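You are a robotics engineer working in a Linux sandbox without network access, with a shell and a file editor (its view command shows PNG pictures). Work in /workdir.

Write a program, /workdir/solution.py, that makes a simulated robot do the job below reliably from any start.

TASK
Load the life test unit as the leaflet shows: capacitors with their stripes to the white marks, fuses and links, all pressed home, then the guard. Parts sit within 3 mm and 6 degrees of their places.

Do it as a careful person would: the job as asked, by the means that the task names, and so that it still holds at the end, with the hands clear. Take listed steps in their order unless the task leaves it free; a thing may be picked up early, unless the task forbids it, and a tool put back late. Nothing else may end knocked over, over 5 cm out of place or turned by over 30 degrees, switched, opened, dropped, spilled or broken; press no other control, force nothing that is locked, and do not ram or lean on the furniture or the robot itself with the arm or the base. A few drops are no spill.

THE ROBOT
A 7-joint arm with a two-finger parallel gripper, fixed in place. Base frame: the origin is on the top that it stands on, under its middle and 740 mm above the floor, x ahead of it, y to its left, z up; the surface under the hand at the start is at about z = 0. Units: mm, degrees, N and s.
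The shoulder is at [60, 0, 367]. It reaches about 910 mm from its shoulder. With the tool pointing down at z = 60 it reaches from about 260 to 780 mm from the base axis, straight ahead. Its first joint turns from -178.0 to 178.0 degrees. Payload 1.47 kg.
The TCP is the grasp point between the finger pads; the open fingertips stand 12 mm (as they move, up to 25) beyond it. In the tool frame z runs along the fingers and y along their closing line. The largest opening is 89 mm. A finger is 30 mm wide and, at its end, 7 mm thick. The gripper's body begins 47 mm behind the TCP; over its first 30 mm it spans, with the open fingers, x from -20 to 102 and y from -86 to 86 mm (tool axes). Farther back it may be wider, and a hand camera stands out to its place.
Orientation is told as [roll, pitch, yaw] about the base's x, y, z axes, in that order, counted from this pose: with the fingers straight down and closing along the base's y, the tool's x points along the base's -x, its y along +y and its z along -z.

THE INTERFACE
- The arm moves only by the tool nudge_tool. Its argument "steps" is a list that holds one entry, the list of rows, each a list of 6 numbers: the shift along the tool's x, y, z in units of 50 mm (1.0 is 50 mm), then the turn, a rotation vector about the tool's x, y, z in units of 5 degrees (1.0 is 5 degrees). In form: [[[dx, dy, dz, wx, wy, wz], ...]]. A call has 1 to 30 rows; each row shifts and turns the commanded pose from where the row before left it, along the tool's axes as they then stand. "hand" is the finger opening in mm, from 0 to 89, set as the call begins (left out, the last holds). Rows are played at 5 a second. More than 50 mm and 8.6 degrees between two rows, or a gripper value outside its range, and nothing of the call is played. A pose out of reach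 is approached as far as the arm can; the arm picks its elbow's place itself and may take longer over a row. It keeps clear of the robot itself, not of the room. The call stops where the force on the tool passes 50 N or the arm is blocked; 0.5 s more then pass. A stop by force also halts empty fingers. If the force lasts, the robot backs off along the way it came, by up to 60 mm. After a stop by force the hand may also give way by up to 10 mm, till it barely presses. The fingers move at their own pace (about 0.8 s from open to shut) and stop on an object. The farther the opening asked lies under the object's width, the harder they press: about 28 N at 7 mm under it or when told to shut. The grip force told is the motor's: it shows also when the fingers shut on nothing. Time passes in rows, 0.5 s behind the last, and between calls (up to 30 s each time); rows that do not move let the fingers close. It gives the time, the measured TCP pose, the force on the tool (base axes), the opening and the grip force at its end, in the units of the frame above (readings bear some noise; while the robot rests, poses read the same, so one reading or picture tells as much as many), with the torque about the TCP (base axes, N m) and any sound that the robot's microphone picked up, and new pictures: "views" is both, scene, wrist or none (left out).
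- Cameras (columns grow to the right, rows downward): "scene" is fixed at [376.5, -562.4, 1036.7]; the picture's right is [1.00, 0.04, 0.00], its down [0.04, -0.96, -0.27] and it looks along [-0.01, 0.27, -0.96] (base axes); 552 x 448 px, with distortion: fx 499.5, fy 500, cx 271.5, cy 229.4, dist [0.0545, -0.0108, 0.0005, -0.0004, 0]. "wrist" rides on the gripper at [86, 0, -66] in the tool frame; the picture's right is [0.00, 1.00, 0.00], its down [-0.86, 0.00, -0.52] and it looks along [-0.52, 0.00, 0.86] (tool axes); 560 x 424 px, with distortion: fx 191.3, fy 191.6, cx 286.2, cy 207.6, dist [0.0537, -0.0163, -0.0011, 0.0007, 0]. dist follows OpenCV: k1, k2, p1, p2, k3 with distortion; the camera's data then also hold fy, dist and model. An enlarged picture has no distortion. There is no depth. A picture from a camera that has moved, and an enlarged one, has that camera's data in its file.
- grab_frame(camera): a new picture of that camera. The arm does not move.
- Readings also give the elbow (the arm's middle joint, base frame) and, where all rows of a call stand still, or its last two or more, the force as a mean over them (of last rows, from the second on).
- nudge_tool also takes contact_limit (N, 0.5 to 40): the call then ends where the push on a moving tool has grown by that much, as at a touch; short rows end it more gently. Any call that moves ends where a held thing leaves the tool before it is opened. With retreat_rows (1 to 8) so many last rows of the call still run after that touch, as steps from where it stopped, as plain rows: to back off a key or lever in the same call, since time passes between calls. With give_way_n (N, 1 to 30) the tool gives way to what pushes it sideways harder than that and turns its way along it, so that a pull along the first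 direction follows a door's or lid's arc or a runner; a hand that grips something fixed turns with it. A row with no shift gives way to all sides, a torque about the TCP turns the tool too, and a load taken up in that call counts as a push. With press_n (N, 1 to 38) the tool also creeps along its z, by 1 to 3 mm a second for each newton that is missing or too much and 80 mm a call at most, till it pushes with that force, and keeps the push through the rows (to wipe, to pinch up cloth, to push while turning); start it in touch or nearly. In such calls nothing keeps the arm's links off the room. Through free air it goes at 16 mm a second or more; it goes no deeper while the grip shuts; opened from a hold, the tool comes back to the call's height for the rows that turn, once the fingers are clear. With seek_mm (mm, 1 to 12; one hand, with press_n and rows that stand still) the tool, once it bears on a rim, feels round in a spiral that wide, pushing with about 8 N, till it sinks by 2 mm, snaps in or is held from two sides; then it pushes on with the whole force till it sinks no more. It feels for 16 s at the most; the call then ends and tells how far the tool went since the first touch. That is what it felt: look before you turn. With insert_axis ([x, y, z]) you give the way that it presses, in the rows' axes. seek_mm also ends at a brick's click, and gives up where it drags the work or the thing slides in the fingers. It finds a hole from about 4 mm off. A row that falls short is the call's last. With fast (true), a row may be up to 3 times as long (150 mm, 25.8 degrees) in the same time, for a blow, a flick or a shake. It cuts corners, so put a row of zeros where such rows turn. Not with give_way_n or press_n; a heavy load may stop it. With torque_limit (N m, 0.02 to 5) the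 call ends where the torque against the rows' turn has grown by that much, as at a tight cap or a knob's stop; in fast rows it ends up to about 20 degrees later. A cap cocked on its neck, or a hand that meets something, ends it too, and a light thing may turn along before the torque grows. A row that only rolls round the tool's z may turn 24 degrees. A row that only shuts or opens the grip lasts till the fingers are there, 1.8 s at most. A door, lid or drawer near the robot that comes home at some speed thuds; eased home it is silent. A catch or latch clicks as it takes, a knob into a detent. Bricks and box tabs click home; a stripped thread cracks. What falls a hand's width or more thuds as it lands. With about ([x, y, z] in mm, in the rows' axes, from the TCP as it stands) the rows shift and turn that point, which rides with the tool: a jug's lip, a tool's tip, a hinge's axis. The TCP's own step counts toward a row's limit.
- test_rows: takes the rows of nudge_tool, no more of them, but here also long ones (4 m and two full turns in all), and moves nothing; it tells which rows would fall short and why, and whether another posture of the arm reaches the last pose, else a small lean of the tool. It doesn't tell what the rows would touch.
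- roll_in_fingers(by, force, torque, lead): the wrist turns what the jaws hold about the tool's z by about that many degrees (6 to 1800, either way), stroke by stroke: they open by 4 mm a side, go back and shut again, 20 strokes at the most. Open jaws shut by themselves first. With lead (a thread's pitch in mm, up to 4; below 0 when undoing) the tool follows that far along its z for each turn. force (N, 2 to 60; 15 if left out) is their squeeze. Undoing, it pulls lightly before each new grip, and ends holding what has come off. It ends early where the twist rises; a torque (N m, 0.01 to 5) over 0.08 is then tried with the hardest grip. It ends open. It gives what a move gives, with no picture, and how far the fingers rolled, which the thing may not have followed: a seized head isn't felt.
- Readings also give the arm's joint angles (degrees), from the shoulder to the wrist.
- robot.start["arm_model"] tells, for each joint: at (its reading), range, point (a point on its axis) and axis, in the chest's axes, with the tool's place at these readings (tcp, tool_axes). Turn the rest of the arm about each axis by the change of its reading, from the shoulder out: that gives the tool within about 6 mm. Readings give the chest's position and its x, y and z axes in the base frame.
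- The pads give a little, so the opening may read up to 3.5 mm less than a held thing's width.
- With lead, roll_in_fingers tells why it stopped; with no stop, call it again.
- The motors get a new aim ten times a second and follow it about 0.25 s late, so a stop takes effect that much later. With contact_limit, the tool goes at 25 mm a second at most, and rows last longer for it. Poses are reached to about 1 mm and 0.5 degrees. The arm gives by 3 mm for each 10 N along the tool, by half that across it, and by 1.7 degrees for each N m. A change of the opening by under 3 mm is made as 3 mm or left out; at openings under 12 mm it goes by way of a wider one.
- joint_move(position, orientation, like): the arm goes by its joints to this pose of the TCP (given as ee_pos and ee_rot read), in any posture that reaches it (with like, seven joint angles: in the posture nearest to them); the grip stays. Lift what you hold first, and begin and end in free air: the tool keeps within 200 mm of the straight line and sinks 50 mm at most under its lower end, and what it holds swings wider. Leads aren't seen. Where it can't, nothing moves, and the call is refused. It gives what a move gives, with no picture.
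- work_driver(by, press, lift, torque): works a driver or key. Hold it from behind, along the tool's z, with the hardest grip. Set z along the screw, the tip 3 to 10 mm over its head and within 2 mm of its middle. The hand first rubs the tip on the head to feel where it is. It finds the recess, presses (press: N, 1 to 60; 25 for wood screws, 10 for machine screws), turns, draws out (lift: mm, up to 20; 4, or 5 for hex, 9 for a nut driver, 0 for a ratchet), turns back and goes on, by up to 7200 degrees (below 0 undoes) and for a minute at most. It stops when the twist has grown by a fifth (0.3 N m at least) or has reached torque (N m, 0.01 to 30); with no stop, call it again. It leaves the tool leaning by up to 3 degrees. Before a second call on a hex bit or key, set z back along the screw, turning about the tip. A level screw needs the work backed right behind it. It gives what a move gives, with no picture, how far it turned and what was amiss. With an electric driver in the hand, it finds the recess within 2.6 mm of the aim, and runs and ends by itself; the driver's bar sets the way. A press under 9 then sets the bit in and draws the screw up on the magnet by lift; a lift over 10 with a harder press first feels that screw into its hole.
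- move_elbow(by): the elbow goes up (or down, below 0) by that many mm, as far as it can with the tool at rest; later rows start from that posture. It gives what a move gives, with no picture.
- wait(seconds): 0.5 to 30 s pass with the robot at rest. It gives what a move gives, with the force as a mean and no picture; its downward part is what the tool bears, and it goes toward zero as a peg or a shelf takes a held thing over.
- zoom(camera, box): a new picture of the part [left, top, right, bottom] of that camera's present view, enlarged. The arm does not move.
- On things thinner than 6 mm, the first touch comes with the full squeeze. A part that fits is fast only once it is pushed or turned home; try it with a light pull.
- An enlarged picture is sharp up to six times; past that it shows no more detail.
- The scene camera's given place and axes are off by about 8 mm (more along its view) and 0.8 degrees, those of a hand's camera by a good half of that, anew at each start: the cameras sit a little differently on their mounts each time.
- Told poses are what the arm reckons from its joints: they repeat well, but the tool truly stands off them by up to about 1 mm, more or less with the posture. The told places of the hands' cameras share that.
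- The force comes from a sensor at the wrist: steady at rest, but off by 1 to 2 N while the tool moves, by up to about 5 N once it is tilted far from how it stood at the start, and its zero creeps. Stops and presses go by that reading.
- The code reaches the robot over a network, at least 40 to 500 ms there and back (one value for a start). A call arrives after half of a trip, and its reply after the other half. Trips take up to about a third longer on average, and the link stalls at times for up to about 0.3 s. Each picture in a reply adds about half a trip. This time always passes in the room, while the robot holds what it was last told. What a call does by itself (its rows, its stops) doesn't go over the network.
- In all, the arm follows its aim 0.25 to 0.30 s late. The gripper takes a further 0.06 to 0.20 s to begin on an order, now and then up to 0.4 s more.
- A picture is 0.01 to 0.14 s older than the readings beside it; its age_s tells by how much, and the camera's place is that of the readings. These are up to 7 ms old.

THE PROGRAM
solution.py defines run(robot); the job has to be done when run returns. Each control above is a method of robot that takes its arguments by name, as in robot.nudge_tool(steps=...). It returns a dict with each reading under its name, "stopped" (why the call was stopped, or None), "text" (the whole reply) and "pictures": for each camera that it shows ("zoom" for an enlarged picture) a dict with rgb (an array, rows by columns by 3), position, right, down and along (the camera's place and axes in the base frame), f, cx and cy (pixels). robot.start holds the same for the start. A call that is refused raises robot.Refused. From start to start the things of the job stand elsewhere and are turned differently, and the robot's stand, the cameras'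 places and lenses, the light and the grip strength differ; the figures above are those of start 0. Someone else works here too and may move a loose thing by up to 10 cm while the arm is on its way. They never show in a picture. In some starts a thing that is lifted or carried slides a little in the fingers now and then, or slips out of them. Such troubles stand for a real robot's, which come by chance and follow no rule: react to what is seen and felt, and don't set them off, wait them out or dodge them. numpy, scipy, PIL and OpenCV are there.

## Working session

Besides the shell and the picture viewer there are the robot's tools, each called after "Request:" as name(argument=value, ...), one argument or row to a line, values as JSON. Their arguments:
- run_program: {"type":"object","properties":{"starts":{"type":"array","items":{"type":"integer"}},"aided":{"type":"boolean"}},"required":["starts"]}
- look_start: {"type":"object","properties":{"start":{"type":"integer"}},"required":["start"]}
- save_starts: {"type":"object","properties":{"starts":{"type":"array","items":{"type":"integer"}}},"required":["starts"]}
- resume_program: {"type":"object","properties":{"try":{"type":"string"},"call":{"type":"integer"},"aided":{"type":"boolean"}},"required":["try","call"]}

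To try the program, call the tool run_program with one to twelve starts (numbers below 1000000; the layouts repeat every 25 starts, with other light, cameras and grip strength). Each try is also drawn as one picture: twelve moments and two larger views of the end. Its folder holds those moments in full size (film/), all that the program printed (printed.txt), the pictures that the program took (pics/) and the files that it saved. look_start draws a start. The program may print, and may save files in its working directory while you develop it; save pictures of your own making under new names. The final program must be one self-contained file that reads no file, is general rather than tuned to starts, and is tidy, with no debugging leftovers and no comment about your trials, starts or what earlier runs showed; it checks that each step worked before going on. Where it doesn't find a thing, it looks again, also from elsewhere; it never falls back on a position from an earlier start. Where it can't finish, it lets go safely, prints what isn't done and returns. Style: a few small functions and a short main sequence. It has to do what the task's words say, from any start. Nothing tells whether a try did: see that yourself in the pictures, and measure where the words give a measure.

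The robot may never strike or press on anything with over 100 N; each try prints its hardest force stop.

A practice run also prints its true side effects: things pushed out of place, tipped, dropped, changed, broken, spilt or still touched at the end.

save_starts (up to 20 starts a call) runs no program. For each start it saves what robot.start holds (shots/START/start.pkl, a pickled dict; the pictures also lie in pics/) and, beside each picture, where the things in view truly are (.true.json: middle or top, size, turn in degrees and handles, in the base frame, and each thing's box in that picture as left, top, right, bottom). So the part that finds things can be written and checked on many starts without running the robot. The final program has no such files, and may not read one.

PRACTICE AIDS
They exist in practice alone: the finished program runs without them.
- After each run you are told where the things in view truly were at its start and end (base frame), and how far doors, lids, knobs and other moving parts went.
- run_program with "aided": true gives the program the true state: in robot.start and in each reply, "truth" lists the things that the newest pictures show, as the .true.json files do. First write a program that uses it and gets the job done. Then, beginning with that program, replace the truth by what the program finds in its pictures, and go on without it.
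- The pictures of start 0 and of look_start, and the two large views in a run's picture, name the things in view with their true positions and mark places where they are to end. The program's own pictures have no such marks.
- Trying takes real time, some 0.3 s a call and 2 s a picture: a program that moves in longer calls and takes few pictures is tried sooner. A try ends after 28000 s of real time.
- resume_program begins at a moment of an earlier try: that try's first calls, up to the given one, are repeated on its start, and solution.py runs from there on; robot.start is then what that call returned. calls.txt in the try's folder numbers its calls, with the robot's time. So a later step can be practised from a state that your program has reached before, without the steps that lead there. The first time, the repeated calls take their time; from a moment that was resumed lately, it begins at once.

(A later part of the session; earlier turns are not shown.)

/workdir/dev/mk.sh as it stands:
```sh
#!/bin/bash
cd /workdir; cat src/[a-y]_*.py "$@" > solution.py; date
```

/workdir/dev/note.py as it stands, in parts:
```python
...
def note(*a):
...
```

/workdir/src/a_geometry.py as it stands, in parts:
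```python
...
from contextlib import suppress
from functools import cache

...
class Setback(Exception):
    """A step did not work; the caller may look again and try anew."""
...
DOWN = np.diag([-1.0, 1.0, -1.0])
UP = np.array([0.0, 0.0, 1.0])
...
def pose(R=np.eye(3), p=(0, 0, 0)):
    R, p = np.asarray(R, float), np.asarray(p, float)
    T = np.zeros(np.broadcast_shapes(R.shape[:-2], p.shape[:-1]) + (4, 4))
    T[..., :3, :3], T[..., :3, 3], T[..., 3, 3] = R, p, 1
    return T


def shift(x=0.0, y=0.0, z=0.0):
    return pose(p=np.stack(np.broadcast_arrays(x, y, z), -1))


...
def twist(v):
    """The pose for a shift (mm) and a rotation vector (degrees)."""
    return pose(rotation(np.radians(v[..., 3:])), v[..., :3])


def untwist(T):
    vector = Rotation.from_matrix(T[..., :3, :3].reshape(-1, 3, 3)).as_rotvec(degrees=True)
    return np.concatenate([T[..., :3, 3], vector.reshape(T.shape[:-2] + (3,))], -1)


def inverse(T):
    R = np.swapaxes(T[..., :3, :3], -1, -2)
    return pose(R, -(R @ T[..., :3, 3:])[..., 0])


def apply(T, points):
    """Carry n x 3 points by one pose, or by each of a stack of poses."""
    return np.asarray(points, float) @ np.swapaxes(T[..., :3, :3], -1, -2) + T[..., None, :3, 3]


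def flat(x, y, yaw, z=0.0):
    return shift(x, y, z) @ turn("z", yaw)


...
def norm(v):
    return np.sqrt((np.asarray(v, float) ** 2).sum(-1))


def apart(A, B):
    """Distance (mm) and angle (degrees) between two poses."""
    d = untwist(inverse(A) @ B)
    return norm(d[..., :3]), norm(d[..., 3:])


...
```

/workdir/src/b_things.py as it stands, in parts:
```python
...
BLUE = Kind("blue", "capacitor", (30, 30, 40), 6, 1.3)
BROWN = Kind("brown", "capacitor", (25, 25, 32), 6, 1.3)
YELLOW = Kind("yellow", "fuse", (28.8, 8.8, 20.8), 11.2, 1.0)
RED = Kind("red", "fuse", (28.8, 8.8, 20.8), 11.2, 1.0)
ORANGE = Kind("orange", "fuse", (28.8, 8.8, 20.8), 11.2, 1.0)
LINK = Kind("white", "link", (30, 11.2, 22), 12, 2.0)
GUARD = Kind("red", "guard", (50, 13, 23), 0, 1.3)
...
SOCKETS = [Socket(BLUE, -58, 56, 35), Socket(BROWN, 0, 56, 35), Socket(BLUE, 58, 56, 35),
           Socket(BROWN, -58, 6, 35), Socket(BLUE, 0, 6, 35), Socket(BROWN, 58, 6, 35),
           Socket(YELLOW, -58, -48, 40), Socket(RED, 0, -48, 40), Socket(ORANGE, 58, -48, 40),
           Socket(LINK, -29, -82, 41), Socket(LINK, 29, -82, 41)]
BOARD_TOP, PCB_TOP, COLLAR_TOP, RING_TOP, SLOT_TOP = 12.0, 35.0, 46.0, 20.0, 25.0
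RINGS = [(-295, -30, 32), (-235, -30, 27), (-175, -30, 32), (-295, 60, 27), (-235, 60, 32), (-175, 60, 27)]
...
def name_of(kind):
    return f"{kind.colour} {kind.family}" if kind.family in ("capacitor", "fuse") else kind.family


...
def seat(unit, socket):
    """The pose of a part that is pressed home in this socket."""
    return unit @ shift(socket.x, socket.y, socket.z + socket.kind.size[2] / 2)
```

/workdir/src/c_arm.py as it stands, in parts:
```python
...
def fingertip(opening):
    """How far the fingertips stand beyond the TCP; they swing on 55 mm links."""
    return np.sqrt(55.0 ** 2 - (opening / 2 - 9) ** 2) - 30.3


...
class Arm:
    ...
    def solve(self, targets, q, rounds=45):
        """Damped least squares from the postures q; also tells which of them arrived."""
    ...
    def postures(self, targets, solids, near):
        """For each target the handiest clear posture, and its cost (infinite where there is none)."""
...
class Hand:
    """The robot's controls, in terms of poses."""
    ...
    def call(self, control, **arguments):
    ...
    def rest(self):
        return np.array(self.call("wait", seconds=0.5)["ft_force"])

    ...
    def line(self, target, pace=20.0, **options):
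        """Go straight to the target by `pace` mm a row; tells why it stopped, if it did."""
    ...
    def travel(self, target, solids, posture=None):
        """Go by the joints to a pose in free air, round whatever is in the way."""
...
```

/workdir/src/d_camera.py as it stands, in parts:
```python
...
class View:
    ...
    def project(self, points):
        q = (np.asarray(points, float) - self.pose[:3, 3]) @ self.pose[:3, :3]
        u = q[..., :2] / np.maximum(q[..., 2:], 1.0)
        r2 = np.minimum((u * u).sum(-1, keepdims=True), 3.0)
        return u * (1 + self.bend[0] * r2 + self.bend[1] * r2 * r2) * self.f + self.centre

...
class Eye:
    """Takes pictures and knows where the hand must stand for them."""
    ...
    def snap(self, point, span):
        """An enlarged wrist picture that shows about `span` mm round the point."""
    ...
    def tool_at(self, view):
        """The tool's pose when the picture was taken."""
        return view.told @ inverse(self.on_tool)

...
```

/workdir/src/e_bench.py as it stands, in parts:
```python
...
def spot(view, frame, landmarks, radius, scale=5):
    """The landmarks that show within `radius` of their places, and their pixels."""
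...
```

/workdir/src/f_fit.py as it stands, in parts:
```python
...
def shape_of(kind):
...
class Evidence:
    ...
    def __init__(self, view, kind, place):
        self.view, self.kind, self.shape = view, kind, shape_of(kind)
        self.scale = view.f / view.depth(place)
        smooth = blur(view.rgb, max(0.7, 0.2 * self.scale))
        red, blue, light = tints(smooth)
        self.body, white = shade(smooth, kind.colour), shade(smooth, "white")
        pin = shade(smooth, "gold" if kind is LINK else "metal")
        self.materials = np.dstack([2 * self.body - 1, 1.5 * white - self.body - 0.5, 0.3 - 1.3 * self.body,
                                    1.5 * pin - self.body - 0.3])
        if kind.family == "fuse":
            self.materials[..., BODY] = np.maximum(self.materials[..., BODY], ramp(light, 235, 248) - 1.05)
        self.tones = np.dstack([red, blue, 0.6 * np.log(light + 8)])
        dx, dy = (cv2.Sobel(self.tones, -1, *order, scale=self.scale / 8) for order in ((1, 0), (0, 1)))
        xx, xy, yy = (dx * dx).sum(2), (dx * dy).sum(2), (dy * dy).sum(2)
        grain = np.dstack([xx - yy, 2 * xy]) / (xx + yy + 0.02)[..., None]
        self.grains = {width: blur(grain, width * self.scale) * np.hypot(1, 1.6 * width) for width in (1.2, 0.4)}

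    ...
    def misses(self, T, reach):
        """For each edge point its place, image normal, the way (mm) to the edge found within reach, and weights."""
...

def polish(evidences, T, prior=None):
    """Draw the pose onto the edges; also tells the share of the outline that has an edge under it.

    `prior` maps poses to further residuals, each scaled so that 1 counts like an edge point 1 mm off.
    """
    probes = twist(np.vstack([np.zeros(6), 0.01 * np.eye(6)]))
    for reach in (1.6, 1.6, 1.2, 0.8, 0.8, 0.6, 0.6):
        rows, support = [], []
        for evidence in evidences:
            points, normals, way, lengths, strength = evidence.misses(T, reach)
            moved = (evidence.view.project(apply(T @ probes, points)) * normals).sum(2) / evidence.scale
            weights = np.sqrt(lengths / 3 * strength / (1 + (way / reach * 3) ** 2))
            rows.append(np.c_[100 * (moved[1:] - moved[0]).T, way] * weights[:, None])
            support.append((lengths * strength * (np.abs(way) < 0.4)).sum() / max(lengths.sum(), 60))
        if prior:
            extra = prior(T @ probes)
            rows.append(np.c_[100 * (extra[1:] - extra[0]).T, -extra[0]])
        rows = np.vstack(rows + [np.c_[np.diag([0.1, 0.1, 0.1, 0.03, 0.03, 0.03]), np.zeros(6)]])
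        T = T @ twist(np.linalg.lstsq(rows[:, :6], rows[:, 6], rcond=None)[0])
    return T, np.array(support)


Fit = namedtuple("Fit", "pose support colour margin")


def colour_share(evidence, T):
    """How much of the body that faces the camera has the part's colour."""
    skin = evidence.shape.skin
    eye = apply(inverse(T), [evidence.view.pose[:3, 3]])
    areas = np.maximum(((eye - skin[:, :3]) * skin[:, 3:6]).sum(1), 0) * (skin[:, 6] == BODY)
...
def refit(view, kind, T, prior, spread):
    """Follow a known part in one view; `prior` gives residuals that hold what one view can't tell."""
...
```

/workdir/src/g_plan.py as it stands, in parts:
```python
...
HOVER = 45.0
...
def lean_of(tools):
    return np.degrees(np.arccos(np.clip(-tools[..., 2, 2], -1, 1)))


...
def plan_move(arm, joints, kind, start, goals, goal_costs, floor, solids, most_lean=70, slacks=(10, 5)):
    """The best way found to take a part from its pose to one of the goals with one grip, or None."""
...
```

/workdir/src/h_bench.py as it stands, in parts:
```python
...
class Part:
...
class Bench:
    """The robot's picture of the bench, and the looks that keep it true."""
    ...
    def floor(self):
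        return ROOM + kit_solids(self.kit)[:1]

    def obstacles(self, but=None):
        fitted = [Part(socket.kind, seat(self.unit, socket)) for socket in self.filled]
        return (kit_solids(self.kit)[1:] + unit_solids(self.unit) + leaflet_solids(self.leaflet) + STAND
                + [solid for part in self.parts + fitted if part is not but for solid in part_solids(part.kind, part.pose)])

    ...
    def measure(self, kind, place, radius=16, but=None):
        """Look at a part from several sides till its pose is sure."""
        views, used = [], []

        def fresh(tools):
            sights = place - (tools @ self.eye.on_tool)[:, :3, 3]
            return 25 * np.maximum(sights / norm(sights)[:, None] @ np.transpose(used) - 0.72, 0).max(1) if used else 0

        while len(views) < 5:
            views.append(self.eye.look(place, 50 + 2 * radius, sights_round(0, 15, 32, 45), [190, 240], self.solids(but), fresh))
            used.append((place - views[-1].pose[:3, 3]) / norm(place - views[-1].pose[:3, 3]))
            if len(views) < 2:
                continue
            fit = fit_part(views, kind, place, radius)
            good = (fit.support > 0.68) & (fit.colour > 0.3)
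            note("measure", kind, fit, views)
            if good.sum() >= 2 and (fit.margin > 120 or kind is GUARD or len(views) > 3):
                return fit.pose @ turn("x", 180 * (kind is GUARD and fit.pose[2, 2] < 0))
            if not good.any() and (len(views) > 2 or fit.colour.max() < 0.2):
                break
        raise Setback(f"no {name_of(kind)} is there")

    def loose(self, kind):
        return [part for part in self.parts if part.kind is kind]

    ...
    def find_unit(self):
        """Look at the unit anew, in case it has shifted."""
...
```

Request:
run_program(
  starts=[0,8,12,19],
  aided=true,
)

```text
start 0: the program ran to its end; ended at 181 s after 120 calls; force stops 0; side effects: none; picture: runs/010_start0/film.png
truly, at the start (base frame, mm): life test unit middle [393.0, -300.0, 30.0], turned -45.0 degrees; clear guard middle [646.0, -391.0, 48.0], turned -45.0 degrees; blue test capacitor middle [181.0, -202.0, 27.0], turned -11.0 degrees; brown test capacitor middle [326.0, -159.0, 25.0], turned -70.0 degrees; blue test capacitor middle [426.0, -32.0, 21.0], turned 34.0 degrees; brown test capacitor middle [243.0, -205.0, 25.0], turned -45.0 degrees; blue test capacitor middle [198.0, -60.0, 27.0], turned -148.0 degrees; brown test capacitor middle [305.0, -10.0, 25.0], turned 174.0 degrees; yellow plug-in fuse middle [526.0, -432.0, 30.0], turned 107.0 degrees; red plug-in fuse middle [336.0, -438.0, 10.0], turned -47.0 degrees; orange plug-in fuse middle [514.0, -571.0, 17.0], turned -137.0 degrees; white link plug middle [452.0, -152.0, 18.0], turned -175.0 degrees; white link plug middle [537.0, -588.0, 18.0], turned 21.0 degrees; leaflet middle [604.0, -23.0, 133.0], turned -45.0 degrees; life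 test kit board middle [414.0, -279.0, 13.0], turned -45.0 degrees; red banana plug middle [217.0, 69.0, 6.0], turned -45.0 degrees
truly, at the end (base frame, mm): life test unit middle [393.0, -300.0, 30.0], turned -45.0 degrees; clear guard middle [646.0, -391.0, 48.0], turned -45.0 degrees; blue test capacitor middle [181.0, -202.0, 27.0], turned -11.0 degrees; brown test capacitor middle [326.0, -159.0, 25.0], turned -70.0 degrees; blue test capacitor middle [426.0, -32.0, 21.0], turned 34.0 degrees; brown test capacitor middle [243.0, -205.0, 25.0], turned -45.0 degrees; blue test capacitor middle [198.0, -60.0, 27.0], turned -148.0 degrees; brown test capacitor middle [305.0, -10.0, 25.0], turned 174.0 degrees; yellow plug-in fuse middle [526.0, -432.0, 30.0], turned 107.0 degrees; red plug-in fuse middle [336.0, -438.0, 10.0], turned -47.0 degrees; orange plug-in fuse middle [514.0, -571.0, 17.0], turned -137.0 degrees; white link plug middle [452.0, -152.0, 18.0], turned -175.0 degrees; white link plug middle [537.0, -588.0, 18.0], turned 21.0 degrees; life test kit board middle [414.0, -279.0, 13.0], turned -45.0 degrees; leaflet middle [604.0, -23.0, 133.0], turned -45.0 degrees
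lacking [] calls 120

start 8: the program ran to its end; ended at 198 s after 126 calls; force stops 0; side effects: none; picture: runs/010_start8/film.png
truly, at the start (base frame, mm): life test unit middle [490.0, 65.0, 30.0], turned 0.0 degrees; clear guard middle [733.0, 180.0, 48.0], turned 0.0 degrees; blue test capacitor middle [315.0, 227.0, 27.0], turned -48.0 degrees; brown test capacitor middle [414.0, 249.0, 24.0], turned 171.0 degrees; blue test capacitor middle [315.0, 65.0, 37.0], turned -180.0 degrees; brown test capacitor middle [307.0, 0.0, 25.0], turned -95.0 degrees; blue test capacitor middle [256.0, 156.0, 37.0], turned 31.0 degrees; brown test capacitor middle [249.0, 229.0, 25.0], turned -46.0 degrees; yellow plug-in fuse middle [740.0, 43.0, 17.0], turned 57.0 degrees; red plug-in fuse middle [546.0, -70.0, 14.0], turned 31.0 degrees; orange plug-in fuse middle [457.0, 197.0, 17.0], turned -50.0 degrees; white link plug middle [781.0, -33.0, 18.0], turned 89.0 degrees; white link plug middle [736.0, -38.0, 18.0], turned 153.0 degrees; leaflet middle [419.0, 417.0, 133.0], turned -1.0 degrees; life test kit board middle [490.0, 95.0, 13.0], turned 0.0 degrees
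truly, at the end (base frame, mm): life test unit middle [490.0, 65.0, 30.0], turned 0.0 degrees; clear guard middle [733.0, 180.0, 48.0], turned 0.0 degrees; blue test capacitor middle [315.0, 227.0, 27.0], turned -48.0 degrees; brown test capacitor middle [414.0, 249.0, 24.0], turned 171.0 degrees; blue test capacitor middle [315.0, 65.0, 37.0], turned -180.0 degrees; brown test capacitor middle [307.0, 0.0, 25.0], turned -95.0 degrees; blue test capacitor middle [256.0, 156.0, 37.0], turned 31.0 degrees; brown test capacitor middle [249.0, 229.0, 25.0], turned -46.0 degrees; yellow plug-in fuse middle [740.0, 43.0, 17.0], turned 57.0 degrees; red plug-in fuse middle [546.0, -70.0, 14.0], turned 31.0 degrees; orange plug-in fuse middle [457.0, 197.0, 17.0], turned -50.0 degrees; white link plug middle [781.0, -33.0, 18.0], turned 89.0 degrees; white link plug middle [736.0, -38.0, 18.0], turned 153.0 degrees; life test kit board middle [490.0, 95.0, 13.0], turned 0.0 degrees; leaflet middle [419.0, 417.0, 133.0], turned -1.0 degrees
lacking [] calls 126

start 12: the program ran to its end; ended at 209 s after 132 calls; force stops 0; side effects: none; picture: runs/010_start12/film.png
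truly, at the start (base frame, mm): life test unit middle [384.0, -310.0, 30.0], turned 138.0 degrees; clear guard middle [646.0, -391.0, 48.0], turned -45.0 degrees; blue test capacitor middle [258.0, -117.0, 27.0], turned 28.0 degrees; brown test capacitor middle [508.0, -218.0, 25.0], turned 31.0 degrees; blue test capacitor middle [279.0, -220.0, 27.0], turned -89.0 degrees; brown test capacitor middle [137.0, -176.0, 25.0], turned -78.0 degrees; blue test capacitor middle [190.0, -62.0, 27.0], turned -87.0 degrees; brown test capacitor middle [360.0, -60.0, 25.0], turned -98.0 degrees; yellow plug-in fuse middle [548.0, -239.0, 17.0], turned -70.0 degrees; red plug-in fuse middle [546.0, -287.0, 17.0], turned -58.0 degrees; orange plug-in fuse middle [530.0, -189.0, 17.0], turned -44.0 degrees; white link plug middle [436.0, -519.0, 18.0], turned -158.0 degrees; white link plug middle [673.0, -296.0, 11.0], turned 142.0 degrees; leaflet middle [637.0, -62.0, 133.0], turned -43.0 degrees; life test kit board middle [414.0, -279.0, 13.0], turned -45.0 degrees; red banana plug middle [217.0, 69.0, 6.0], turned -45.0 degrees
truly, at the end (base frame, mm): life test unit middle [384.0, -310.0, 30.0], turned 138.0 degrees; clear guard middle [646.0, -391.0, 48.0], turned -45.0 degrees; blue test capacitor middle [258.0, -117.0, 27.0], turned 28.0 degrees; brown test capacitor middle [482.0, -202.0, 25.0], turned 62.0 degrees; blue test capacitor middle [279.0, -220.0, 27.0], turned -89.0 degrees; brown test capacitor middle [137.0, -176.0, 25.0], turned -78.0 degrees; blue test capacitor middle [190.0, -62.0, 27.0], turned -87.0 degrees; brown test capacitor middle [360.0, -60.0, 25.0], turned -98.0 degrees; yellow plug-in fuse middle [548.0, -239.0, 17.0], turned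 -70.0 degrees; red plug-in fuse middle [546.0, -287.0, 17.0], turned -58.0 degrees; orange plug-in fuse middle [530.0, -189.0, 17.0], turned -44.0 degrees; white link plug middle [436.0, -519.0, 18.0], turned -158.0 degrees; white link plug middle [673.0, -296.0, 11.0], turned 142.0 degrees; life test kit board middle [414.0, -279.0, 13.0], turned -45.0 degrees; leaflet middle [637.0, -62.0, 133.0], turned -43.0 degrees
lacking [] calls 132

start 19: the program ran to its end; ended at 270 s after 154 calls; force stops 0; side effects: none; picture: runs/010_start19/film.png
truly, at the start (base frame, mm): life test unit middle [476.0, -287.0, 30.0], turned -175.0 degrees; clear guard middle [370.0, -17.0, 48.0], turned 90.0 degrees; blue test capacitor middle [534.0, -523.0, 27.0], turned -48.0 degrees; brown test capacitor middle [298.0, -452.0, 24.0], turned -110.0 degrees; blue test capacitor middle [308.0, -599.0, 27.0], turned -125.0 degrees; brown test capacitor middle [556.0, -448.0, 25.0], turned 9.0 degrees; blue test capacitor middle [483.0, -521.0, 27.0], turned 83.0 degrees; brown test capacitor middle [598.0, -491.0, 24.0], turned 79.0 degrees; yellow plug-in fuse middle [598.0, 16.0, 17.0], turned 53.0 degrees; red plug-in fuse middle [272.0, -9.0, 5.0], turned 82.0 degrees; orange plug-in fuse middle [617.0, -111.0, 17.0], turned -32.0 degrees; white link plug middle [458.0, 4.0, 18.0], turned 115.0 degrees; white link plug middle [575.0, -81.0, 18.0], turned -96.0 degrees; life test kit board middle [455.0, -260.0, 13.0], turned 90.0 degrees; black banana plug middle [348.0, 125.0, 6.0], turned 90.0 degrees
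truly, at the end (base frame, mm): life test unit middle [476.0, -287.0, 30.0], turned -175.0 degrees; clear guard middle [370.0, -17.0, 48.0], turned 90.0 degrees; blue test capacitor middle [534.0, -523.0, 27.0], turned -48.0 degrees; brown test capacitor middle [298.0, -452.0, 24.0], turned -110.0 degrees; blue test capacitor middle [308.0, -599.0, 27.0], turned -125.0 degrees; brown test capacitor middle [556.0, -448.0, 25.0], turned 9.0 degrees; blue test capacitor middle [483.0, -521.0, 27.0], turned 83.0 degrees; brown test capacitor middle [598.0, -491.0, 24.0], turned 79.0 degrees; yellow plug-in fuse middle [598.0, 16.0, 17.0], turned 53.0 degrees; red plug-in fuse middle [272.0, -9.0, 5.0], turned 82.0 degrees; orange plug-in fuse middle [617.0, -111.0, 17.0], turned -32.0 degrees; white link plug middle [458.0, 4.0, 18.0], turned 115.0 degrees; white link plug middle [575.0, -81.0, 18.0], turned -96.0 degrees; life test kit board middle [455.0, -260.0, 13.0], turned 90.0 degrees; leaflet middle [151.0, -337.0, 133.0], turned 89.0 degrees
lacking [] calls 154
```

```bash
cd /workdir; cat runs/010_start19/log.txt | cut -c1-170; cat runs/010_start12/log.txt | cut -c1-170 | tail -22; cat > dev/ns.py <<'E'
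import sys,glob,cv2,numpy as np
# ns.py rundir [first last | list]: sheet of note pictures
d=sys.argv[1]; fs=sorted(glob.glob(d+'/n[0-9]*.jpg'))
if len(sys.argv)>2:
    want=set()
    for a in sys.argv[2:]:
        want|=set(range(int(a.split('-')[0]),int(a.split('-')[-1])+1))
    fs=[f for f in fs if int(f[-7:-4]) in want]
rows=[[]];W=1920
for f in fs:
    im=cv2.imread(f)
    if sum(i.shape[1] for i in rows[-1])+im.shape[1]>W: rows.append([])
    rows[-1].append(im)
out=[]
for r in rows:
    h=max(i.shape[0] for i in r); r=np.hstack([np.pad(i,((0,h-i.shape[0]),(0,0),(0,0))) for i in r]); out.append(r)
w=max(r.shape[1] for r in out)
cv2.imwrite('/workdir/dev/a.png',np.vstack([np.pad(r,((0,0),(0,w-r.shape[1]),(0,0))) for r in out]))
E
python dev/ns.py runs/010_start19 8-30
```

```text
t28 c18 cpu9  cal [ 2.7 -0.8 -3.1 -0.9  0.4  0.5] [ 477.1 -285.5   -0.4    0.1    0.3 -175.2]
t52 c36 cpu15  kit [ 455.9 -258.3    0.     0.     0.    90.2]
t66 c42 cpu17 [001] measure guard at [370.3 -15.4  69.7] z[ 0.02 -0.   -1.  ] sup [0.92 0.59] col [0.93 0.96] mar 59
t73 c45 cpu19 [002] measure guard at [370.5 -15.4  70.1] z[ 0.02  0.01 -1.  ] sup [0.92 0.55 0.93] col [0.92 0.97 1.  ] mar 121
t73 c45 cpu19  found guard 0
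t84 c51 cpu22 [003] measure blue capacitor at [ 536.6 -520.5   26.2] z[0.74 0.67 0.  ] sup [0.98 0.73] col [0.75 0.82] mar 330
t92 c57 cpu24 [004] measure blue capacitor at [ 480.8 -520.7   24.9] z[-0.99  0.14 -0.02] sup [0.81 0.92] col [0.82 0.87] mar 457
t100 c63 cpu26 [005] measure blue capacitor at [ 306.5 -597.    25. ] z[-0.82  0.57 -0.03] sup [0.94 0.96] col [0.85 0.82] mar 111
t106 c66 cpu28 [006] measure blue capacitor at [ 306.5 -597.    25. ] z[-0.83  0.56 -0.02] sup [0.94 0.96 0.67] col [0.86 0.83 0.72] mar 194
t106 c66 cpu28  found blue capacitor 0
t118 c72 cpu31 [007] measure brown capacitor at [ 556.1 -445.1   22.9] z[-0.16  0.99  0.  ] sup [0.93 0.81] col [0.88 0.92] mar 486
t126 c78 cpu33 [008] measure brown capacitor at [ 602.4 -490.6   22.8] z[ 0.99 -0.14 -0.01] sup [0.97 0.95] col [0.89 0.95] mar 396
t135 c84 cpu35 [009] measure brown capacitor at [ 302.7 -452.7   22.7] z[ 0.96 -0.28  0.02] sup [0.93 0.97] col [0.77 0.87] mar 444
t135 c84 cpu35  found brown capacitor 0
t145 c90 cpu37 [010] measure yellow fuse at [ 341.  -771.4    1.6] z[0.25 0.11 0.96] sup [0.87 0.58] col [0.92 0.98] mar 150
t151 c93 cpu39 [011] measure yellow fuse at [ 340.  -771.2    1.9] z[0.28 0.12 0.95] sup [0.89 0.56 0.31] col [0.95 0.98 0.86] mar 295
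t157 c96 cpu42 [012] measure yellow fuse at [ 340.6 -771.4    1.8] z[0.32 0.11 0.94] sup [0.82 0.52 0.29 0.63] col [0.94 0.98 0.86 0.97] mar 388
t165 c99 cpu44 [013] measure yellow fuse at [ 339.5 -771.3    3.7] z[0.2  0.24 0.95] sup [0.33 0.49 0.36 0.61 0.16] col [0.95 0.95 0.91 0.94 0.84] mar 435
t178 c105 cpu46 [014] measure yellow fuse at [ 340.7 -731.1    3. ] z[0.25 0.22 0.94] sup [0.84 0.55] col [0.94 0.93] mar 193
t184 c108 cpu48 [015] measure yellow fuse at [ 341.2 -730.9    3.3] z[0.16 0.23 0.96] sup [0.87 0.46 0.48] col [0.95 0.94 0.8 ] mar 374
t190 c111 cpu50 [016] measure yellow fuse at [ 340.6 -730.8    3.4] z[0.25 0.23 0.94] sup [0.85 0.46 0.48 0.57] col [0.96 0.92 0.81 0.9 ] mar 530
t199 c114 cpu53 [017] measure yellow fuse at [ 340.4 -731.     3.3] z[0.27 0.24 0.93] sup [0.72 0.43 0.47 0.73 0.49] col [0.97 0.9  0.79 0.92 0.92] mar 718
t199 c114 cpu53  found yellow fuse 0
t215 c122 cpu56 [018] measure red fuse at [276.5  -8.1   3.6] z[ 0.99 -0.14 -0.03] sup [0.91 0.75] col [0.99 0.98] mar 828
t215 c122 cpu56  found red fuse 0
t225 c128 cpu58 [019] measure orange fuse at [ 613.9 -114.1   14.6] z[-0.53 -0.85 -0.02] sup [0.74 0.87] col [0.83 0.91] mar 653
t225 c128 cpu58  found orange fuse 0
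t234 c134 cpu60 [020] measure link at [462.9   8.2  16.4] z[ 0.91  0.42 -0.04] sup [0.95 0.52] col [0.99 0.89] mar 293
t240 c137 cpu62 [021] measure link at [463.    8.1  16.3] z[ 0.91  0.41 -0.01] sup [0.82 0.5  0.64] col [0.98 0.89 0.94] mar 430
t248 c141 cpu65 [022] measure link at [463.    8.2  16.2] z[ 0.91  0.41 -0.01] sup [0.82 0.41 0.66 0.53] col [0.98 0.9  0.94 0.93] mar 671
t254 c144 cpu68 [023] measure link at [463.4   8.2  15.8] z[ 0.91  0.41 -0.01] sup [0.5  0.35 0.6  0.84 0.9 ] col [0.97 0.89 0.93 0.95 0.93] mar 887
t264 c150 cpu70 [024] measure link at [570.2 -79.6  16.3] z[-0.99  0.11  0.1 ] sup [0.93 0.69] col [0.93 0.96] mar 429
t264 c150 cpu70  found link 0
t269 c153 cpu70  unit [ 477.2 -286.4   -0.4    0.1    0.3 -175.3]
t88 c57 cpu26 [004] measure blue capacitor at [ 275.7 -219.7   26.7] z[-1.   -0.01 -0.01] sup [0.81 0.68 0.66] col [0.54 0.69 0.56] mar 416
t96 c61 cpu29 [005] measure blue capacitor at [ 275.6 -219.9   26.3] z[-1.    0.    0.01] sup [0.83 0.63 0.46 0.49] col [0.57 0.7  0.57 0.49] mar 327
t101 c64 cpu32 [006] measure blue capacitor at [ 275.7 -220.2   26. ] z[-1.    0.01 -0.  ] sup [0.85 0.69 0.3  0.69 0.74] col [0.55 0.7  0.53 0.51 0.7 ] mar 338
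t111 c70 cpu35 [007] measure blue capacitor at [ 255.5 -114.7   26.2] z[-0.47  0.88  0.  ] sup [0.96 0.89] col [0.59 0.72] mar 255
t111 c70 cpu35  found blue capacitor 0
t120 c76 cpu37 [008] measure brown capacitor at [362.1 -60.4  23.1] z[ 0.99 -0.13 -0.02] sup [0.96 0.79] col [0.29 0.88] mar 278
t126 c79 cpu40 [009] measure brown capacitor at [362.1 -60.5  23.1] z[ 0.99 -0.13 -0.02] sup [0.95 0.76 0.79] col [0.28 0.88 0.69] mar 621
t135 c85 cpu42 [010] measure brown capacitor at [ 505.5 -215.8   22. ] z[-0.52  0.86  0.01] sup [0.91 0.9 ] col [0.66 0.65] mar 248
t145 c91 cpu44 [011] measure brown capacitor at [ 133.8 -176.6   23.5] z[-0.98 -0.2  -0.02] sup [0.97 0.98] col [0.96 0.84] mar 502
t145 c91 cpu44  found brown capacitor 0
t154 c97 cpu47 [012] measure yellow fuse at [ 542.4 -240.    14.8] z[-0.94 -0.34  0.01] sup [1.   0.88] col [0.44 0.32] mar 688
t154 c97 cpu47  found yellow fuse 0
t162 c103 cpu50 [013] measure red fuse at [ 541.1 -289.6   14.9] z[-0.85 -0.53 -0.  ] sup [0.9  0.89] col [0.9  0.89] mar 627
t162 c103 cpu50  found red fuse 0
t171 c109 cpu52 [014] measure orange fuse at [ 525.7 -193.5   14.8] z[-0.69 -0.72 -0.01] sup [0.92 0.9 ] col [0.21 0.74] mar 822
t176 c112 cpu54 [015] measure orange fuse at [ 525.6 -193.3   14.7] z[-0.7  -0.72 -0.01] sup [0.85 0.9  1.  ] col [0.23 0.76 0.09] mar 1213
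t184 c116 cpu57 [016] measure orange fuse at [ 525.6 -193.3   14.6] z[-0.7  -0.72 -0.01] sup [0.85 0.9  1.   0.86] col [0.23 0.76 0.09 0.33] mar 1471
t184 c116 cpu57  found orange fuse 0
t194 c122 cpu60 [017] measure link at [ 675.8 -291.9    7.1] z[ 0.58  0.75 -0.33] sup [0.97 0.97] col [0.92 0.9 ] mar 234
t203 c128 cpu61 [018] measure link at [ 433.1 -512.9   16.1] z[-0.37  0.93  0.  ] sup [0.95 0.94] col [0.97 0.84] mar 431
t203 c128 cpu61  found link 0
t208 c131 cpu62  unit [ 383.6 -310.2   -0.4    0.1    0.1  137.8]
```

View /workdir/dev/a.png

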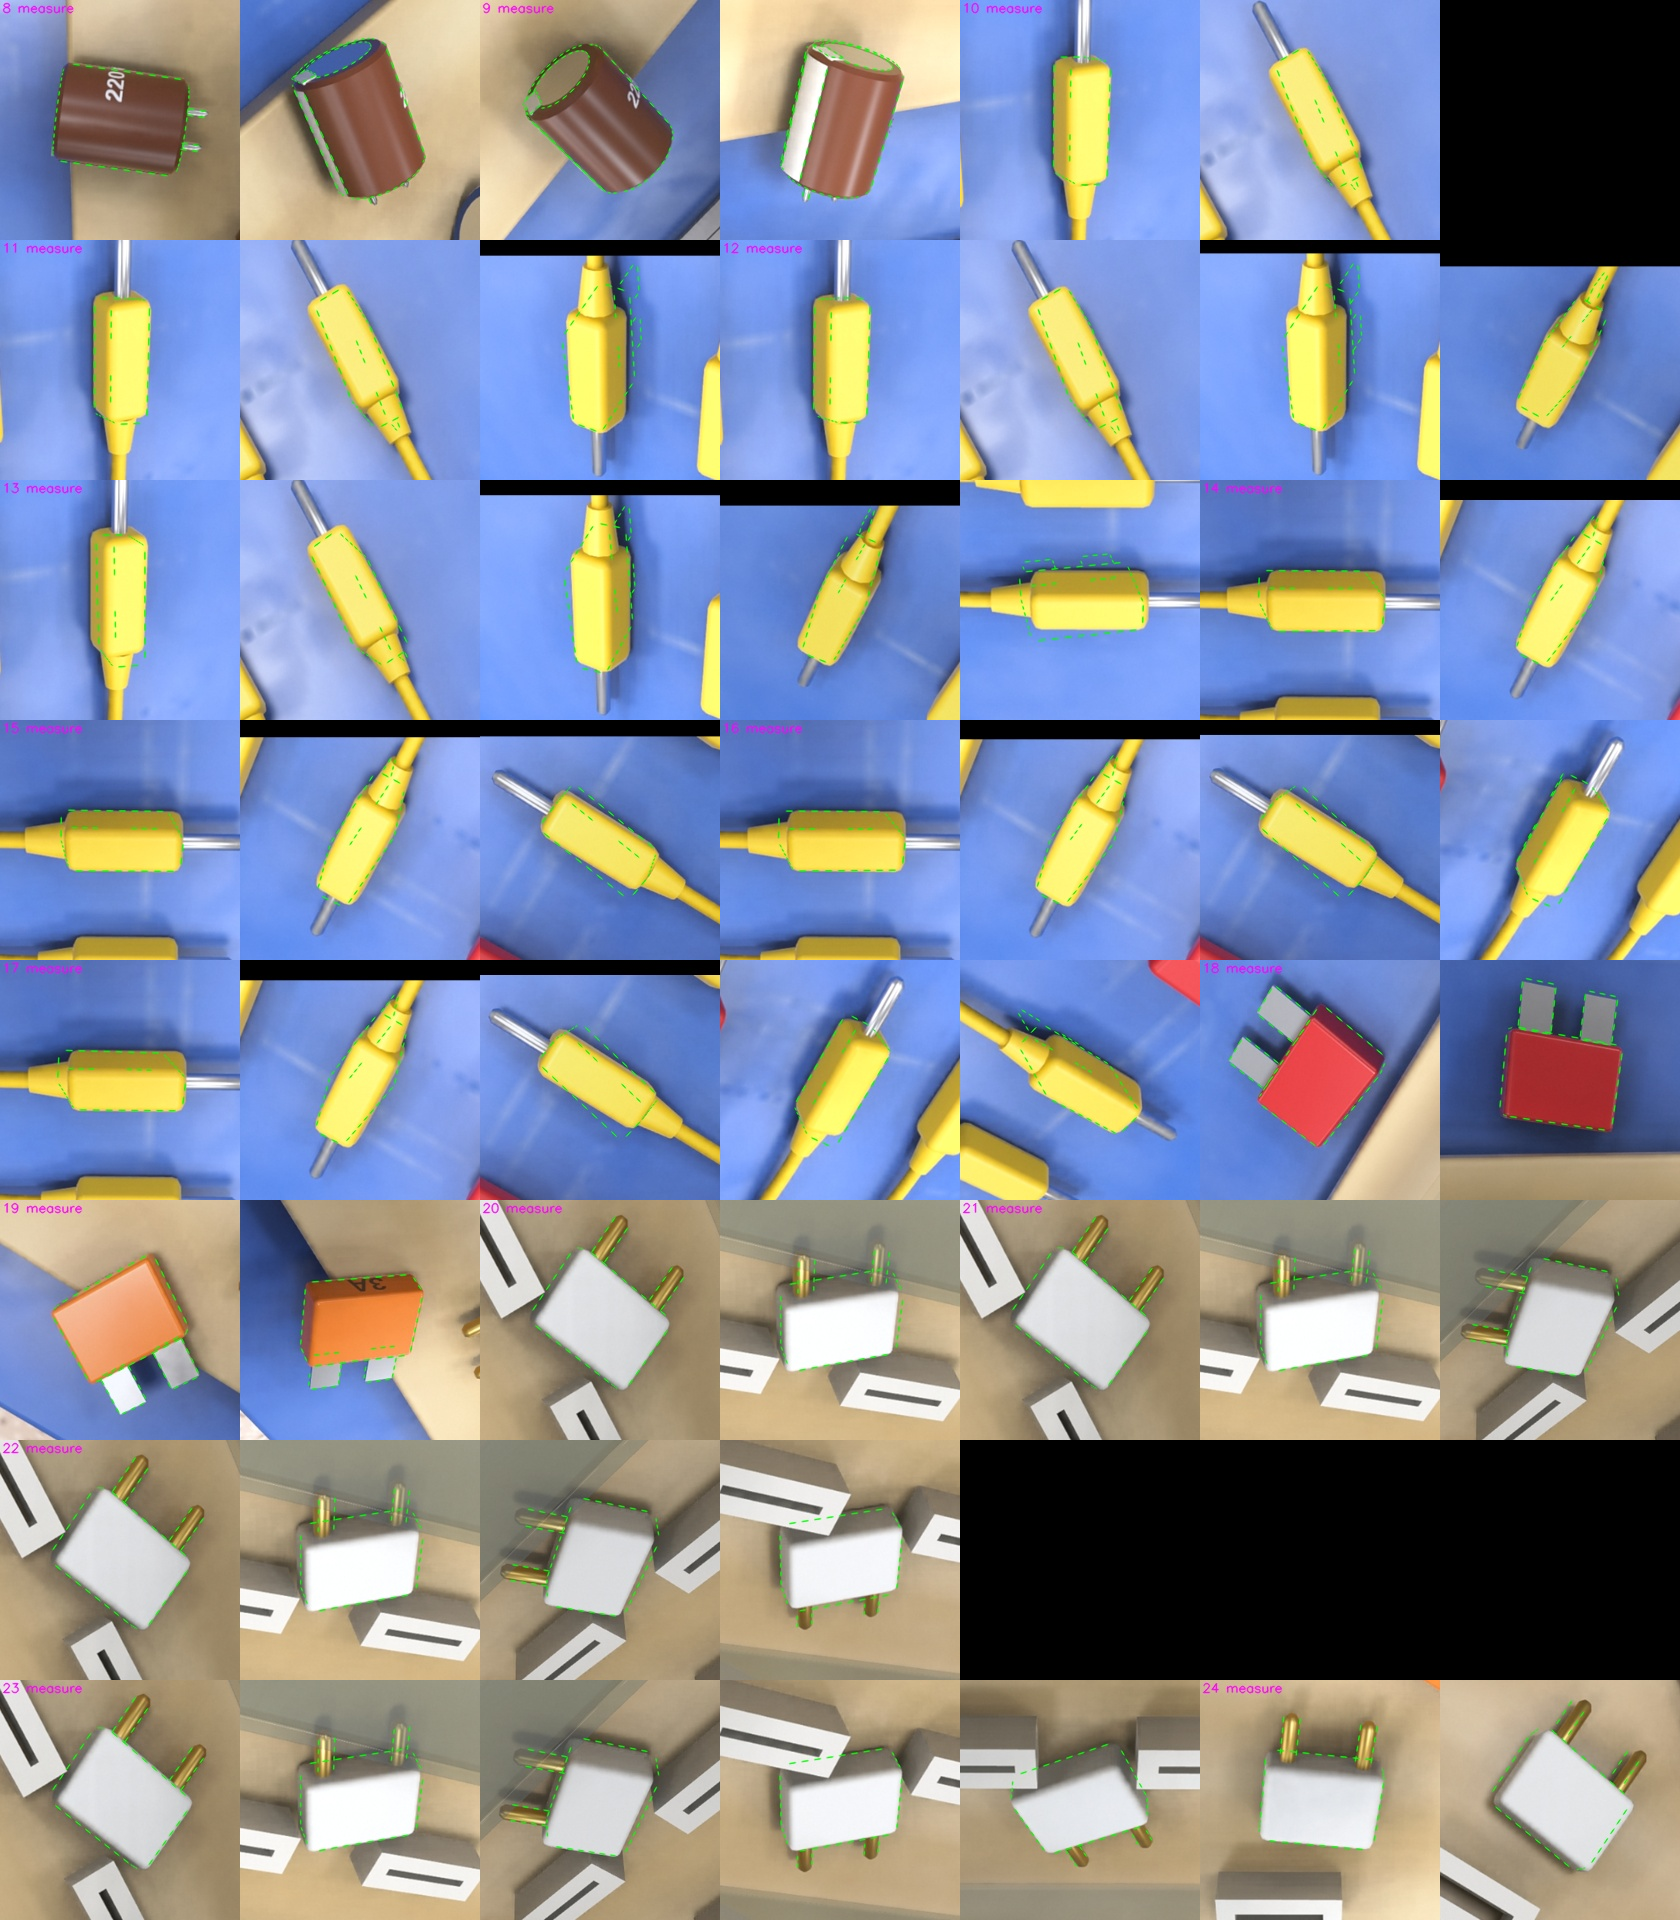

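```bash
cd /workdir; python - <<'E'
s=open('src/a_geometry.py').read()
s=s.replace("from functools import cache","from copy import copy\nfrom functools import cache")
open('src/a_geometry.py','w').write(s)
s=open('src/f_fit.py').read()
s=s.replace("self.view, self.kind, self.shape = view, kind, shape_of(kind)","self.view, self.kind, self.shape = copy(view), kind, shape_of(kind)")
a=s.index('def polish'); b=s.index('Fit = namedtuple')
s=s[:a]+'''def polish(evidences, T, prior=None):
    """Draw the pose onto the edges; also tells for each view the share of the outline that has an edge under it.

    Views may slide a little against each other, as the arm's told poses are not exact.
    `prior` maps poses to further residuals, each scaled so that 1 counts like an edge point 1 mm off.
    """
    probes, count = twist(np.vstack([np.zeros(6), 0.01 * np.eye(6)])), len(evidences)
    slides = np.zeros(2 * count)
    for reach in (1.8, 1.6, 1.2, 0.8, 0.8, 0.6, 0.6):
        rows, support = [], []
        for evidence, own in zip(evidences, np.eye(count)):
            points, normals, way, lengths, strength = evidence.misses(T, reach)
            moved = (evidence.view.project(apply(T @ probes, points)) * normals).sum(2) / evidence.scale
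            weights = np.sqrt(lengths / 3 * strength / (1 + (way / reach * 3) ** 2))
            rows.append(np.c_[100 * (moved[1:] - moved[0]).T, np.kron(own, normals), way] * weights[:, None])
            support.append((lengths * strength * (np.abs(way) < 0.4)).sum() / max(lengths.sum(), 60))
        if prior:
            extra = prior(T @ probes)
            rows.append(np.c_[100 * (extra[1:] - extra[0]).T, np.zeros((len(extra[0]), 2 * count)), -extra[0]])
        stiffness = np.r_[[0.1] * 3, [0.03] * 3, [0.8 if count > 1 else 100] * 2 * count]
        rows = np.vstack(rows + [np.c_[np.diag(stiffness), -stiffness * np.r_[np.zeros(6), slides]]])
        step = np.linalg.lstsq(rows[:, :-1], rows[:, -1], rcond=None)[0]
        T, slides = T @ twist(step[:6]), slides + step[6:]
        for evidence, slide in zip(evidences, step[6:].reshape(-1, 2)):
            evidence.view.centre = evidence.view.centre + slide * evidence.scale
    return T, np.array(support)


'''+s[b:]
open('src/f_fit.py','w').write(s)
s=open('src/h_bench.py').read()
s=s.replace('''            good = (fit.support > 0.68) & (fit.colour > 0.3)
''','''            lowest = apply(fit.pose, shape_of(kind).skin[:, :3])[:, 2].min()
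            good = (fit.support > 0.7) & (fit.colour.max() > 0.35) & (lowest > -4.5)
''').replace("if not good.any() and (len(views) > 2 or fit.colour.max() < 0.2):","if not good.any() and (len(views) > 2 or fit.colour.max() < 0.2 or lowest < -7):")
open('src/h_bench.py','w').write(s)
E
cat > src/i_work.py <<'E'
# ---------------------------------------------------------------- handling a part

def resting(T):
    """A prior for a part that lies as before, but may have been shifted and turned on the bench."""
    def residuals(poses):
        return np.c_[2 * (poses[:, 2, 3] - T[2, 3]), 25 * (poses[:, 2, :3] - T[2, :3]), 0.03 * (poses[:, :2, 3] - T[:2, 3])]
    return residuals


def clamped(kind, tool, grip):
    """A prior for a part that is squared by the pads, but may have slid and turned between them."""
    def residuals(poses):
        held, planned = inverse(tool) @ poses, inverse(grip)
        square = held[:, 1, 2:3] if kind.family == "capacitor" else (held[:, :3, :3] @ grip[:3, 1])[:, ::2]
        return np.c_[20 * square, (held[:, :3, 3] - planned[:3, 3]) * [0.08, 0.3, 0.08],
                     0.5 * (held[:, :3, :3] - planned[:3, :3]).reshape(-1, 9)]
    return residuals


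class Worker:
    """Takes parts up, puts them down and presses them home."""

    def __init__(self, bench):
        self.bench, self.hand, self.eye = bench, bench.hand, bench.eye
        self.part = self.grip = self.width = None

    def reach(self, target, **options):
        """A straight move through free air that ends on the spot."""
        for _ in range(3):
            stopped = self.hand.line(target, **options)
            if stopped:
                raise Setback(f"the hand met something: {stopped}")
            far, angle = apart(self.hand.pose, target)
            if far < 0.3 and angle < 0.2:
                return
        if far > 2 or angle > 1.5:
            raise Setback("the hand did not get to its place")

    def take(self, part, move):
        hand, tool = self.hand, part.pose @ move.grip
        hand.grip(move.opening)
        hand.travel(pose(p=move.way_in * HOVER) @ tool, self.bench.solids(), move.postures[0])
        hand.rest()
        view = self.eye.snap(part.pose[:3, 3], 80)
        fit = refit(view, part.kind, part.pose, resting(part.pose), 2)
        far, angle = apart(part.pose, fit.pose)
        note("hover", part.kind, fit, far, angle, [view])
        if fit.support < 0.45 or far > 4:
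            raise Setback(f"the {name_of(part.kind)} has moved")
        tool = pose(p=(fit.pose - part.pose)[:3, 3] * [1, 1, 0]) @ tool
        hand.line(pose(p=move.way_in * 14) @ tool, contact_limit=8) or hand.line(tool, contact_limit=5)
        short = (hand.pose - tool)[:3, 3] @ move.way_in
        note("down", hand.reading["stopped"], (hand.pose - tool)[:3, 3], hand.reading["ft_force"])
        if short > 3:
            raise Setback("the fingers landed on something")
        if hand.reading["stopped"]:
            hand.line(pose(p=move.way_in) @ hand.pose)
        grip = inverse(pose(p=(fit.pose - part.pose)[:3, 3] * [1, 1, 0]) @ part.pose) @ hand.pose
        hand.grip(max(move.width - 9, 0))
        note("grip", hand.width, move.width, hand.reading["grasp_force"], hand.reading["ft_force"])
        if not -4.5 < hand.width - move.width < 2:
            raise Setback("the grip is not on the part")
        self.part, self.width = part, hand.width
        self.hold(grip)
        self.bench.parts.remove(part)
        hand.line(pose(p=move.way_in * HOVER) @ hand.pose, 12)
        self.check_hold()

    def hold(self, grip):
        kind = self.part.kind
        self.grip = grip
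        points = apply(inverse(grip), shape_of(kind).skin[::3, :3])
        self.hand.load = np.c_[points, np.full(len(points), 1.5)]

    def check_hold(self):
        """See how the part sits in the fingers now."""
        self.hand.rest()
        if self.hand.width < self.width - 3:
            raise Setback("the part has slipped out")
        kind, expected = self.part.kind, self.hand.pose @ inverse(self.grip)
        view = self.eye.snap(expected[:3, 3], 70)
        tool = self.eye.tool_at(view)
        fit = refit(view, kind, expected, clamped(kind, tool, self.grip), 2.5)
        note("held", kind, fit, untwist(inverse(expected) @ fit.pose).round(1), [view])
        if fit.support < 0.5:
            raise Setback("the part in the fingers can't be made out")
        self.hold(inverse(fit.pose) @ tool)

    def carry(self, goal, posture):
        """Bring the held part to just above its goal, looking at it on the way."""
        hand, solids = self.hand, self.bench.solids()
        above = shift(z=HOVER) @ goal @ self.grip
        (posture,), (arrived,) = hand.arm.solve(above[None], posture[None], 15)
        hand.travel(above, solids, posture if arrived else None)
        self.check_hold()

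    def release(self, way):
        hand = self.hand
        hand.grip(self.width + 8)
        self.part, hand.load = None, hand.load[:0]
        hand.line(pose(p=way * HOVER) @ hand.pose, 12)

    def put(self, move):
        """Set the held part down on a holder or on the board."""
        hand, part = self.hand, self.part
        self.carry(move.goal, move.postures[1])
        self.reach(shift(z=9) @ move.goal @ self.grip)
        hand.line(shift(z=-4) @ move.goal @ self.grip, 2, contact_limit=2)
        part.pose = hand.pose @ inverse(self.grip)
        note("put", hand.reading["stopped"], inverse(move.goal) @ part.pose, hand.rest())
        self.release(move.way_out)
        self.bench.parts.append(part)


E
cat > dev/res.py <<'E'
KINDS=[GUARD,BLUE,BROWN,YELLOW,RED,ORANGE,LINK]
def restore(robot,d,s):
    S=_pickle.load(open(d,'rb')); st=_pickle.load(open(f'/workdir/shots/{s}/start.pkl','rb')); now=robot.start
    class R:
        start=st
        def __getattr__(self,n): return getattr(robot,n)
    hand=Hand(R()); eye=Eye(hand); b=Bench(hand,eye); hand.rest()
    eye.mount,eye.gains,b.unit,b.kit,b.leaflet=S['mount'],S['gains'],S['unit'],S['kit'],S['leaf']
    b.parts=[Part([k for k in KINDS if k[:2]==t[:2]][0],T) for t,T in S['parts']]
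    b.filled=[SOCKETS[i] for i in S.get('filled',[])]
    return hand,eye,b
def truth(hand,name,near):
    T=[t for t in hand.call('grab_frame',camera='scene')['truth'] if name in t['name']]
    T=min(T,key=lambda t:norm(np.array(t['centre'])-near)) if T else None
    note('TRUTH',T and {k:T[k] for k in('centre','yaw','tilt','foot_top_z')})
def shot(eye,P,span,tag): note(tag,[eye.snap(P,span)])
def steps_down(hand,n,d,limit=36,way=-UP):
    for i in range(n):
        r=hand.call('nudge_tool',steps=[[list(way@hand.pose[:3,:3]*d/50)+[0,0,0]]+[[0]*6]*2])
        note('  step',hand.pose[:3,3].round(2),np.round(r['ft_force'],1),r['width'],r['stopped'],r.get('sound',''), 'click' in r['text'])
        if abs(r['ft_force'][2])>limit or r['stopped']: break
E
cat > dev/e5.py <<'E'
def run(robot):
    hand,eye,b=restore(robot,'/workdir/runs/010_start0/state.pkl',0); w=Worker(b)
    # fingertip against the board
    hand.grip(20); T=b.kit@shift(60,-120,12+35)@pose(DOWN); hand.travel(T,b.solids()); hand.rest()
    note('arrive',inverse(T)@hand.pose)
    st=hand.line(shift(z=-16)@T,2,contact_limit=2); note('touch',st,hand.pose[2,3]-fingertip(20),hand.rest(),hand.pose[2,3]-fingertip(20))
    steps_down(hand,3,.5); hand.line(T); note('back',(hand.pose-T)[:3,3]); hand.line(T); note('back',(hand.pose-T)[:3,3])
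    part=min(b.loose(BLUE),key=lambda p:norm(p.pose[:2,3]-[181,-202])); k=BLUE
    goals=np.array([b.kit@flat(x,y,a,RING_TOP+k.size[2]/2) for x,y,_ in RINGS for a in range(0,360,30)])
    m=plan_move(hand.arm,hand.joints,k,part.pose,goals,np.zeros(len(goals)),b.floor(),b.obstacles(part),60)
    note('plan',m.cost,lean_of(part.pose@m.grip),lean_of(m.goal@m.grip),m.grip)
    w.take(part,m); w.put(m); truth(hand,'blue',part.pose[:3,3])
    part.pose=b.measure(k,part.pose[:3,3],but=part)
    so=SOCKETS[0]; goal=seat(b.unit,so)
    m=plan_move(hand.arm,hand.joints,k,part.pose,goal[None],np.zeros(1),b.floor(),b.obstacles(part),10)
    note('plan',m.cost,lean_of(part.pose@m.grip),lean_of(m.goal@m.grip),m.grip)
    w.take(part,m); b.find_unit(); goal=seat(b.unit,so); w.carry(goal,m.postures[1])
    w.reach(shift(z=15)@goal@w.grip); w.check_hold(); w.reach(shift(z=14)@goal@w.grip); shot(eye,goal[:3,3],110,'above'); note('seat at',(goal@w.grip)[:3,3])
    steps_down(hand,26,1); shot(eye,goal[:3,3],110,'in'); truth(hand,'blue',goal[:3,3]); w.check_hold(); w.release(UP); truth(hand,'blue',goal[:3,3])
    note(hand.reading['text'])
E
dev/mk.sh dev/note.py dev/res.py dev/e5.py
```

```text
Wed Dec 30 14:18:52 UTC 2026
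```

Request:
resume_program(
  try="010_start0",
  call=120,
  aided=true,
)

```text
start 0: the program crashed; ended at 187 s after 3 calls; force stops 1, the hardest at 50 N; side effects: life base is still touched; picture: runs/011_start0/film.png
truly, at the start (base frame, mm): life test unit middle [393.0, -300.0, 30.0], turned -45.0 degrees; clear guard middle [646.0, -391.0, 48.0], turned -45.0 degrees; blue test capacitor middle [181.0, -202.0, 27.0], turned -11.0 degrees; brown test capacitor middle [326.0, -159.0, 25.0], turned -70.0 degrees; blue test capacitor middle [426.0, -32.0, 21.0], turned 34.0 degrees; brown test capacitor middle [243.0, -205.0, 25.0], turned -45.0 degrees; blue test capacitor middle [198.0, -60.0, 27.0], turned -148.0 degrees; brown test capacitor middle [305.0, -10.0, 25.0], turned 174.0 degrees; yellow plug-in fuse middle [526.0, -432.0, 30.0], turned 107.0 degrees; red plug-in fuse middle [336.0, -438.0, 10.0], turned -47.0 degrees; orange plug-in fuse middle [514.0, -571.0, 17.0], turned -137.0 degrees; white link plug middle [452.0, -152.0, 18.0], turned -175.0 degrees; white link plug middle [537.0, -588.0, 18.0], turned 21.0 degrees; leaflet middle [604.0, -23.0, 133.0], turned -45.0 degrees; life test kit board middle [414.0, -279.0, 13.0], turned -45.0 degrees; red banana plug middle [217.0, 69.0, 6.0], turned -45.0 degrees
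truly, at the end (base frame, mm): life test unit middle [393.0, -300.0, 30.0], turned -45.0 degrees; clear guard middle [646.0, -391.0, 48.0], turned -45.0 degrees; blue test capacitor middle [181.0, -202.0, 27.0], turned -11.0 degrees; brown test capacitor middle [326.0, -159.0, 25.0], turned -70.0 degrees; blue test capacitor middle [426.0, -32.0, 21.0], turned 34.0 degrees; blue test capacitor middle [198.0, -60.0, 27.0], turned -148.0 degrees; yellow plug-in fuse middle [526.0, -432.0, 30.0], turned 107.0 degrees; red plug-in fuse middle [336.0, -438.0, 10.0], turned -47.0 degrees; orange plug-in fuse middle [514.0, -571.0, 17.0], turned -137.0 degrees; white link plug middle [452.0, -152.0, 18.0], turned -175.0 degrees; white link plug middle [537.0, -588.0, 18.0], turned 21.0 degrees; life test kit board middle [414.0, -279.0, 13.0], turned -45.0 degrees; black banana plug middle [762.0, -476.0, 6.0], turned -45.0 degrees; leaflet middle [604.0, -23.0, 133.0], turned -45.0 degrees; black banana plug middle [790.0, -504.0, 6.0], turned -45.0 degrees
Traceback (most recent call last):
  File "solution.py", line 1401, in run
    hand.grip(20); T=b.kit@shift(60,-120,12+35)@pose(DOWN); hand.travel(T,b.solids()); hand.rest()
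                                                            ~~~~~~~~~~~^^^^^^^^^^^^^^
  File "solution.py", line 406, in travel
    raise Setback(f"the arm was stopped on its way: {reply['stopped']}")
<run_path>.Setback: the arm was stopped on its way: the force on the tool passed its limit at 50 N (the readings are from after the stop); the commanded pose is now the measured one
```

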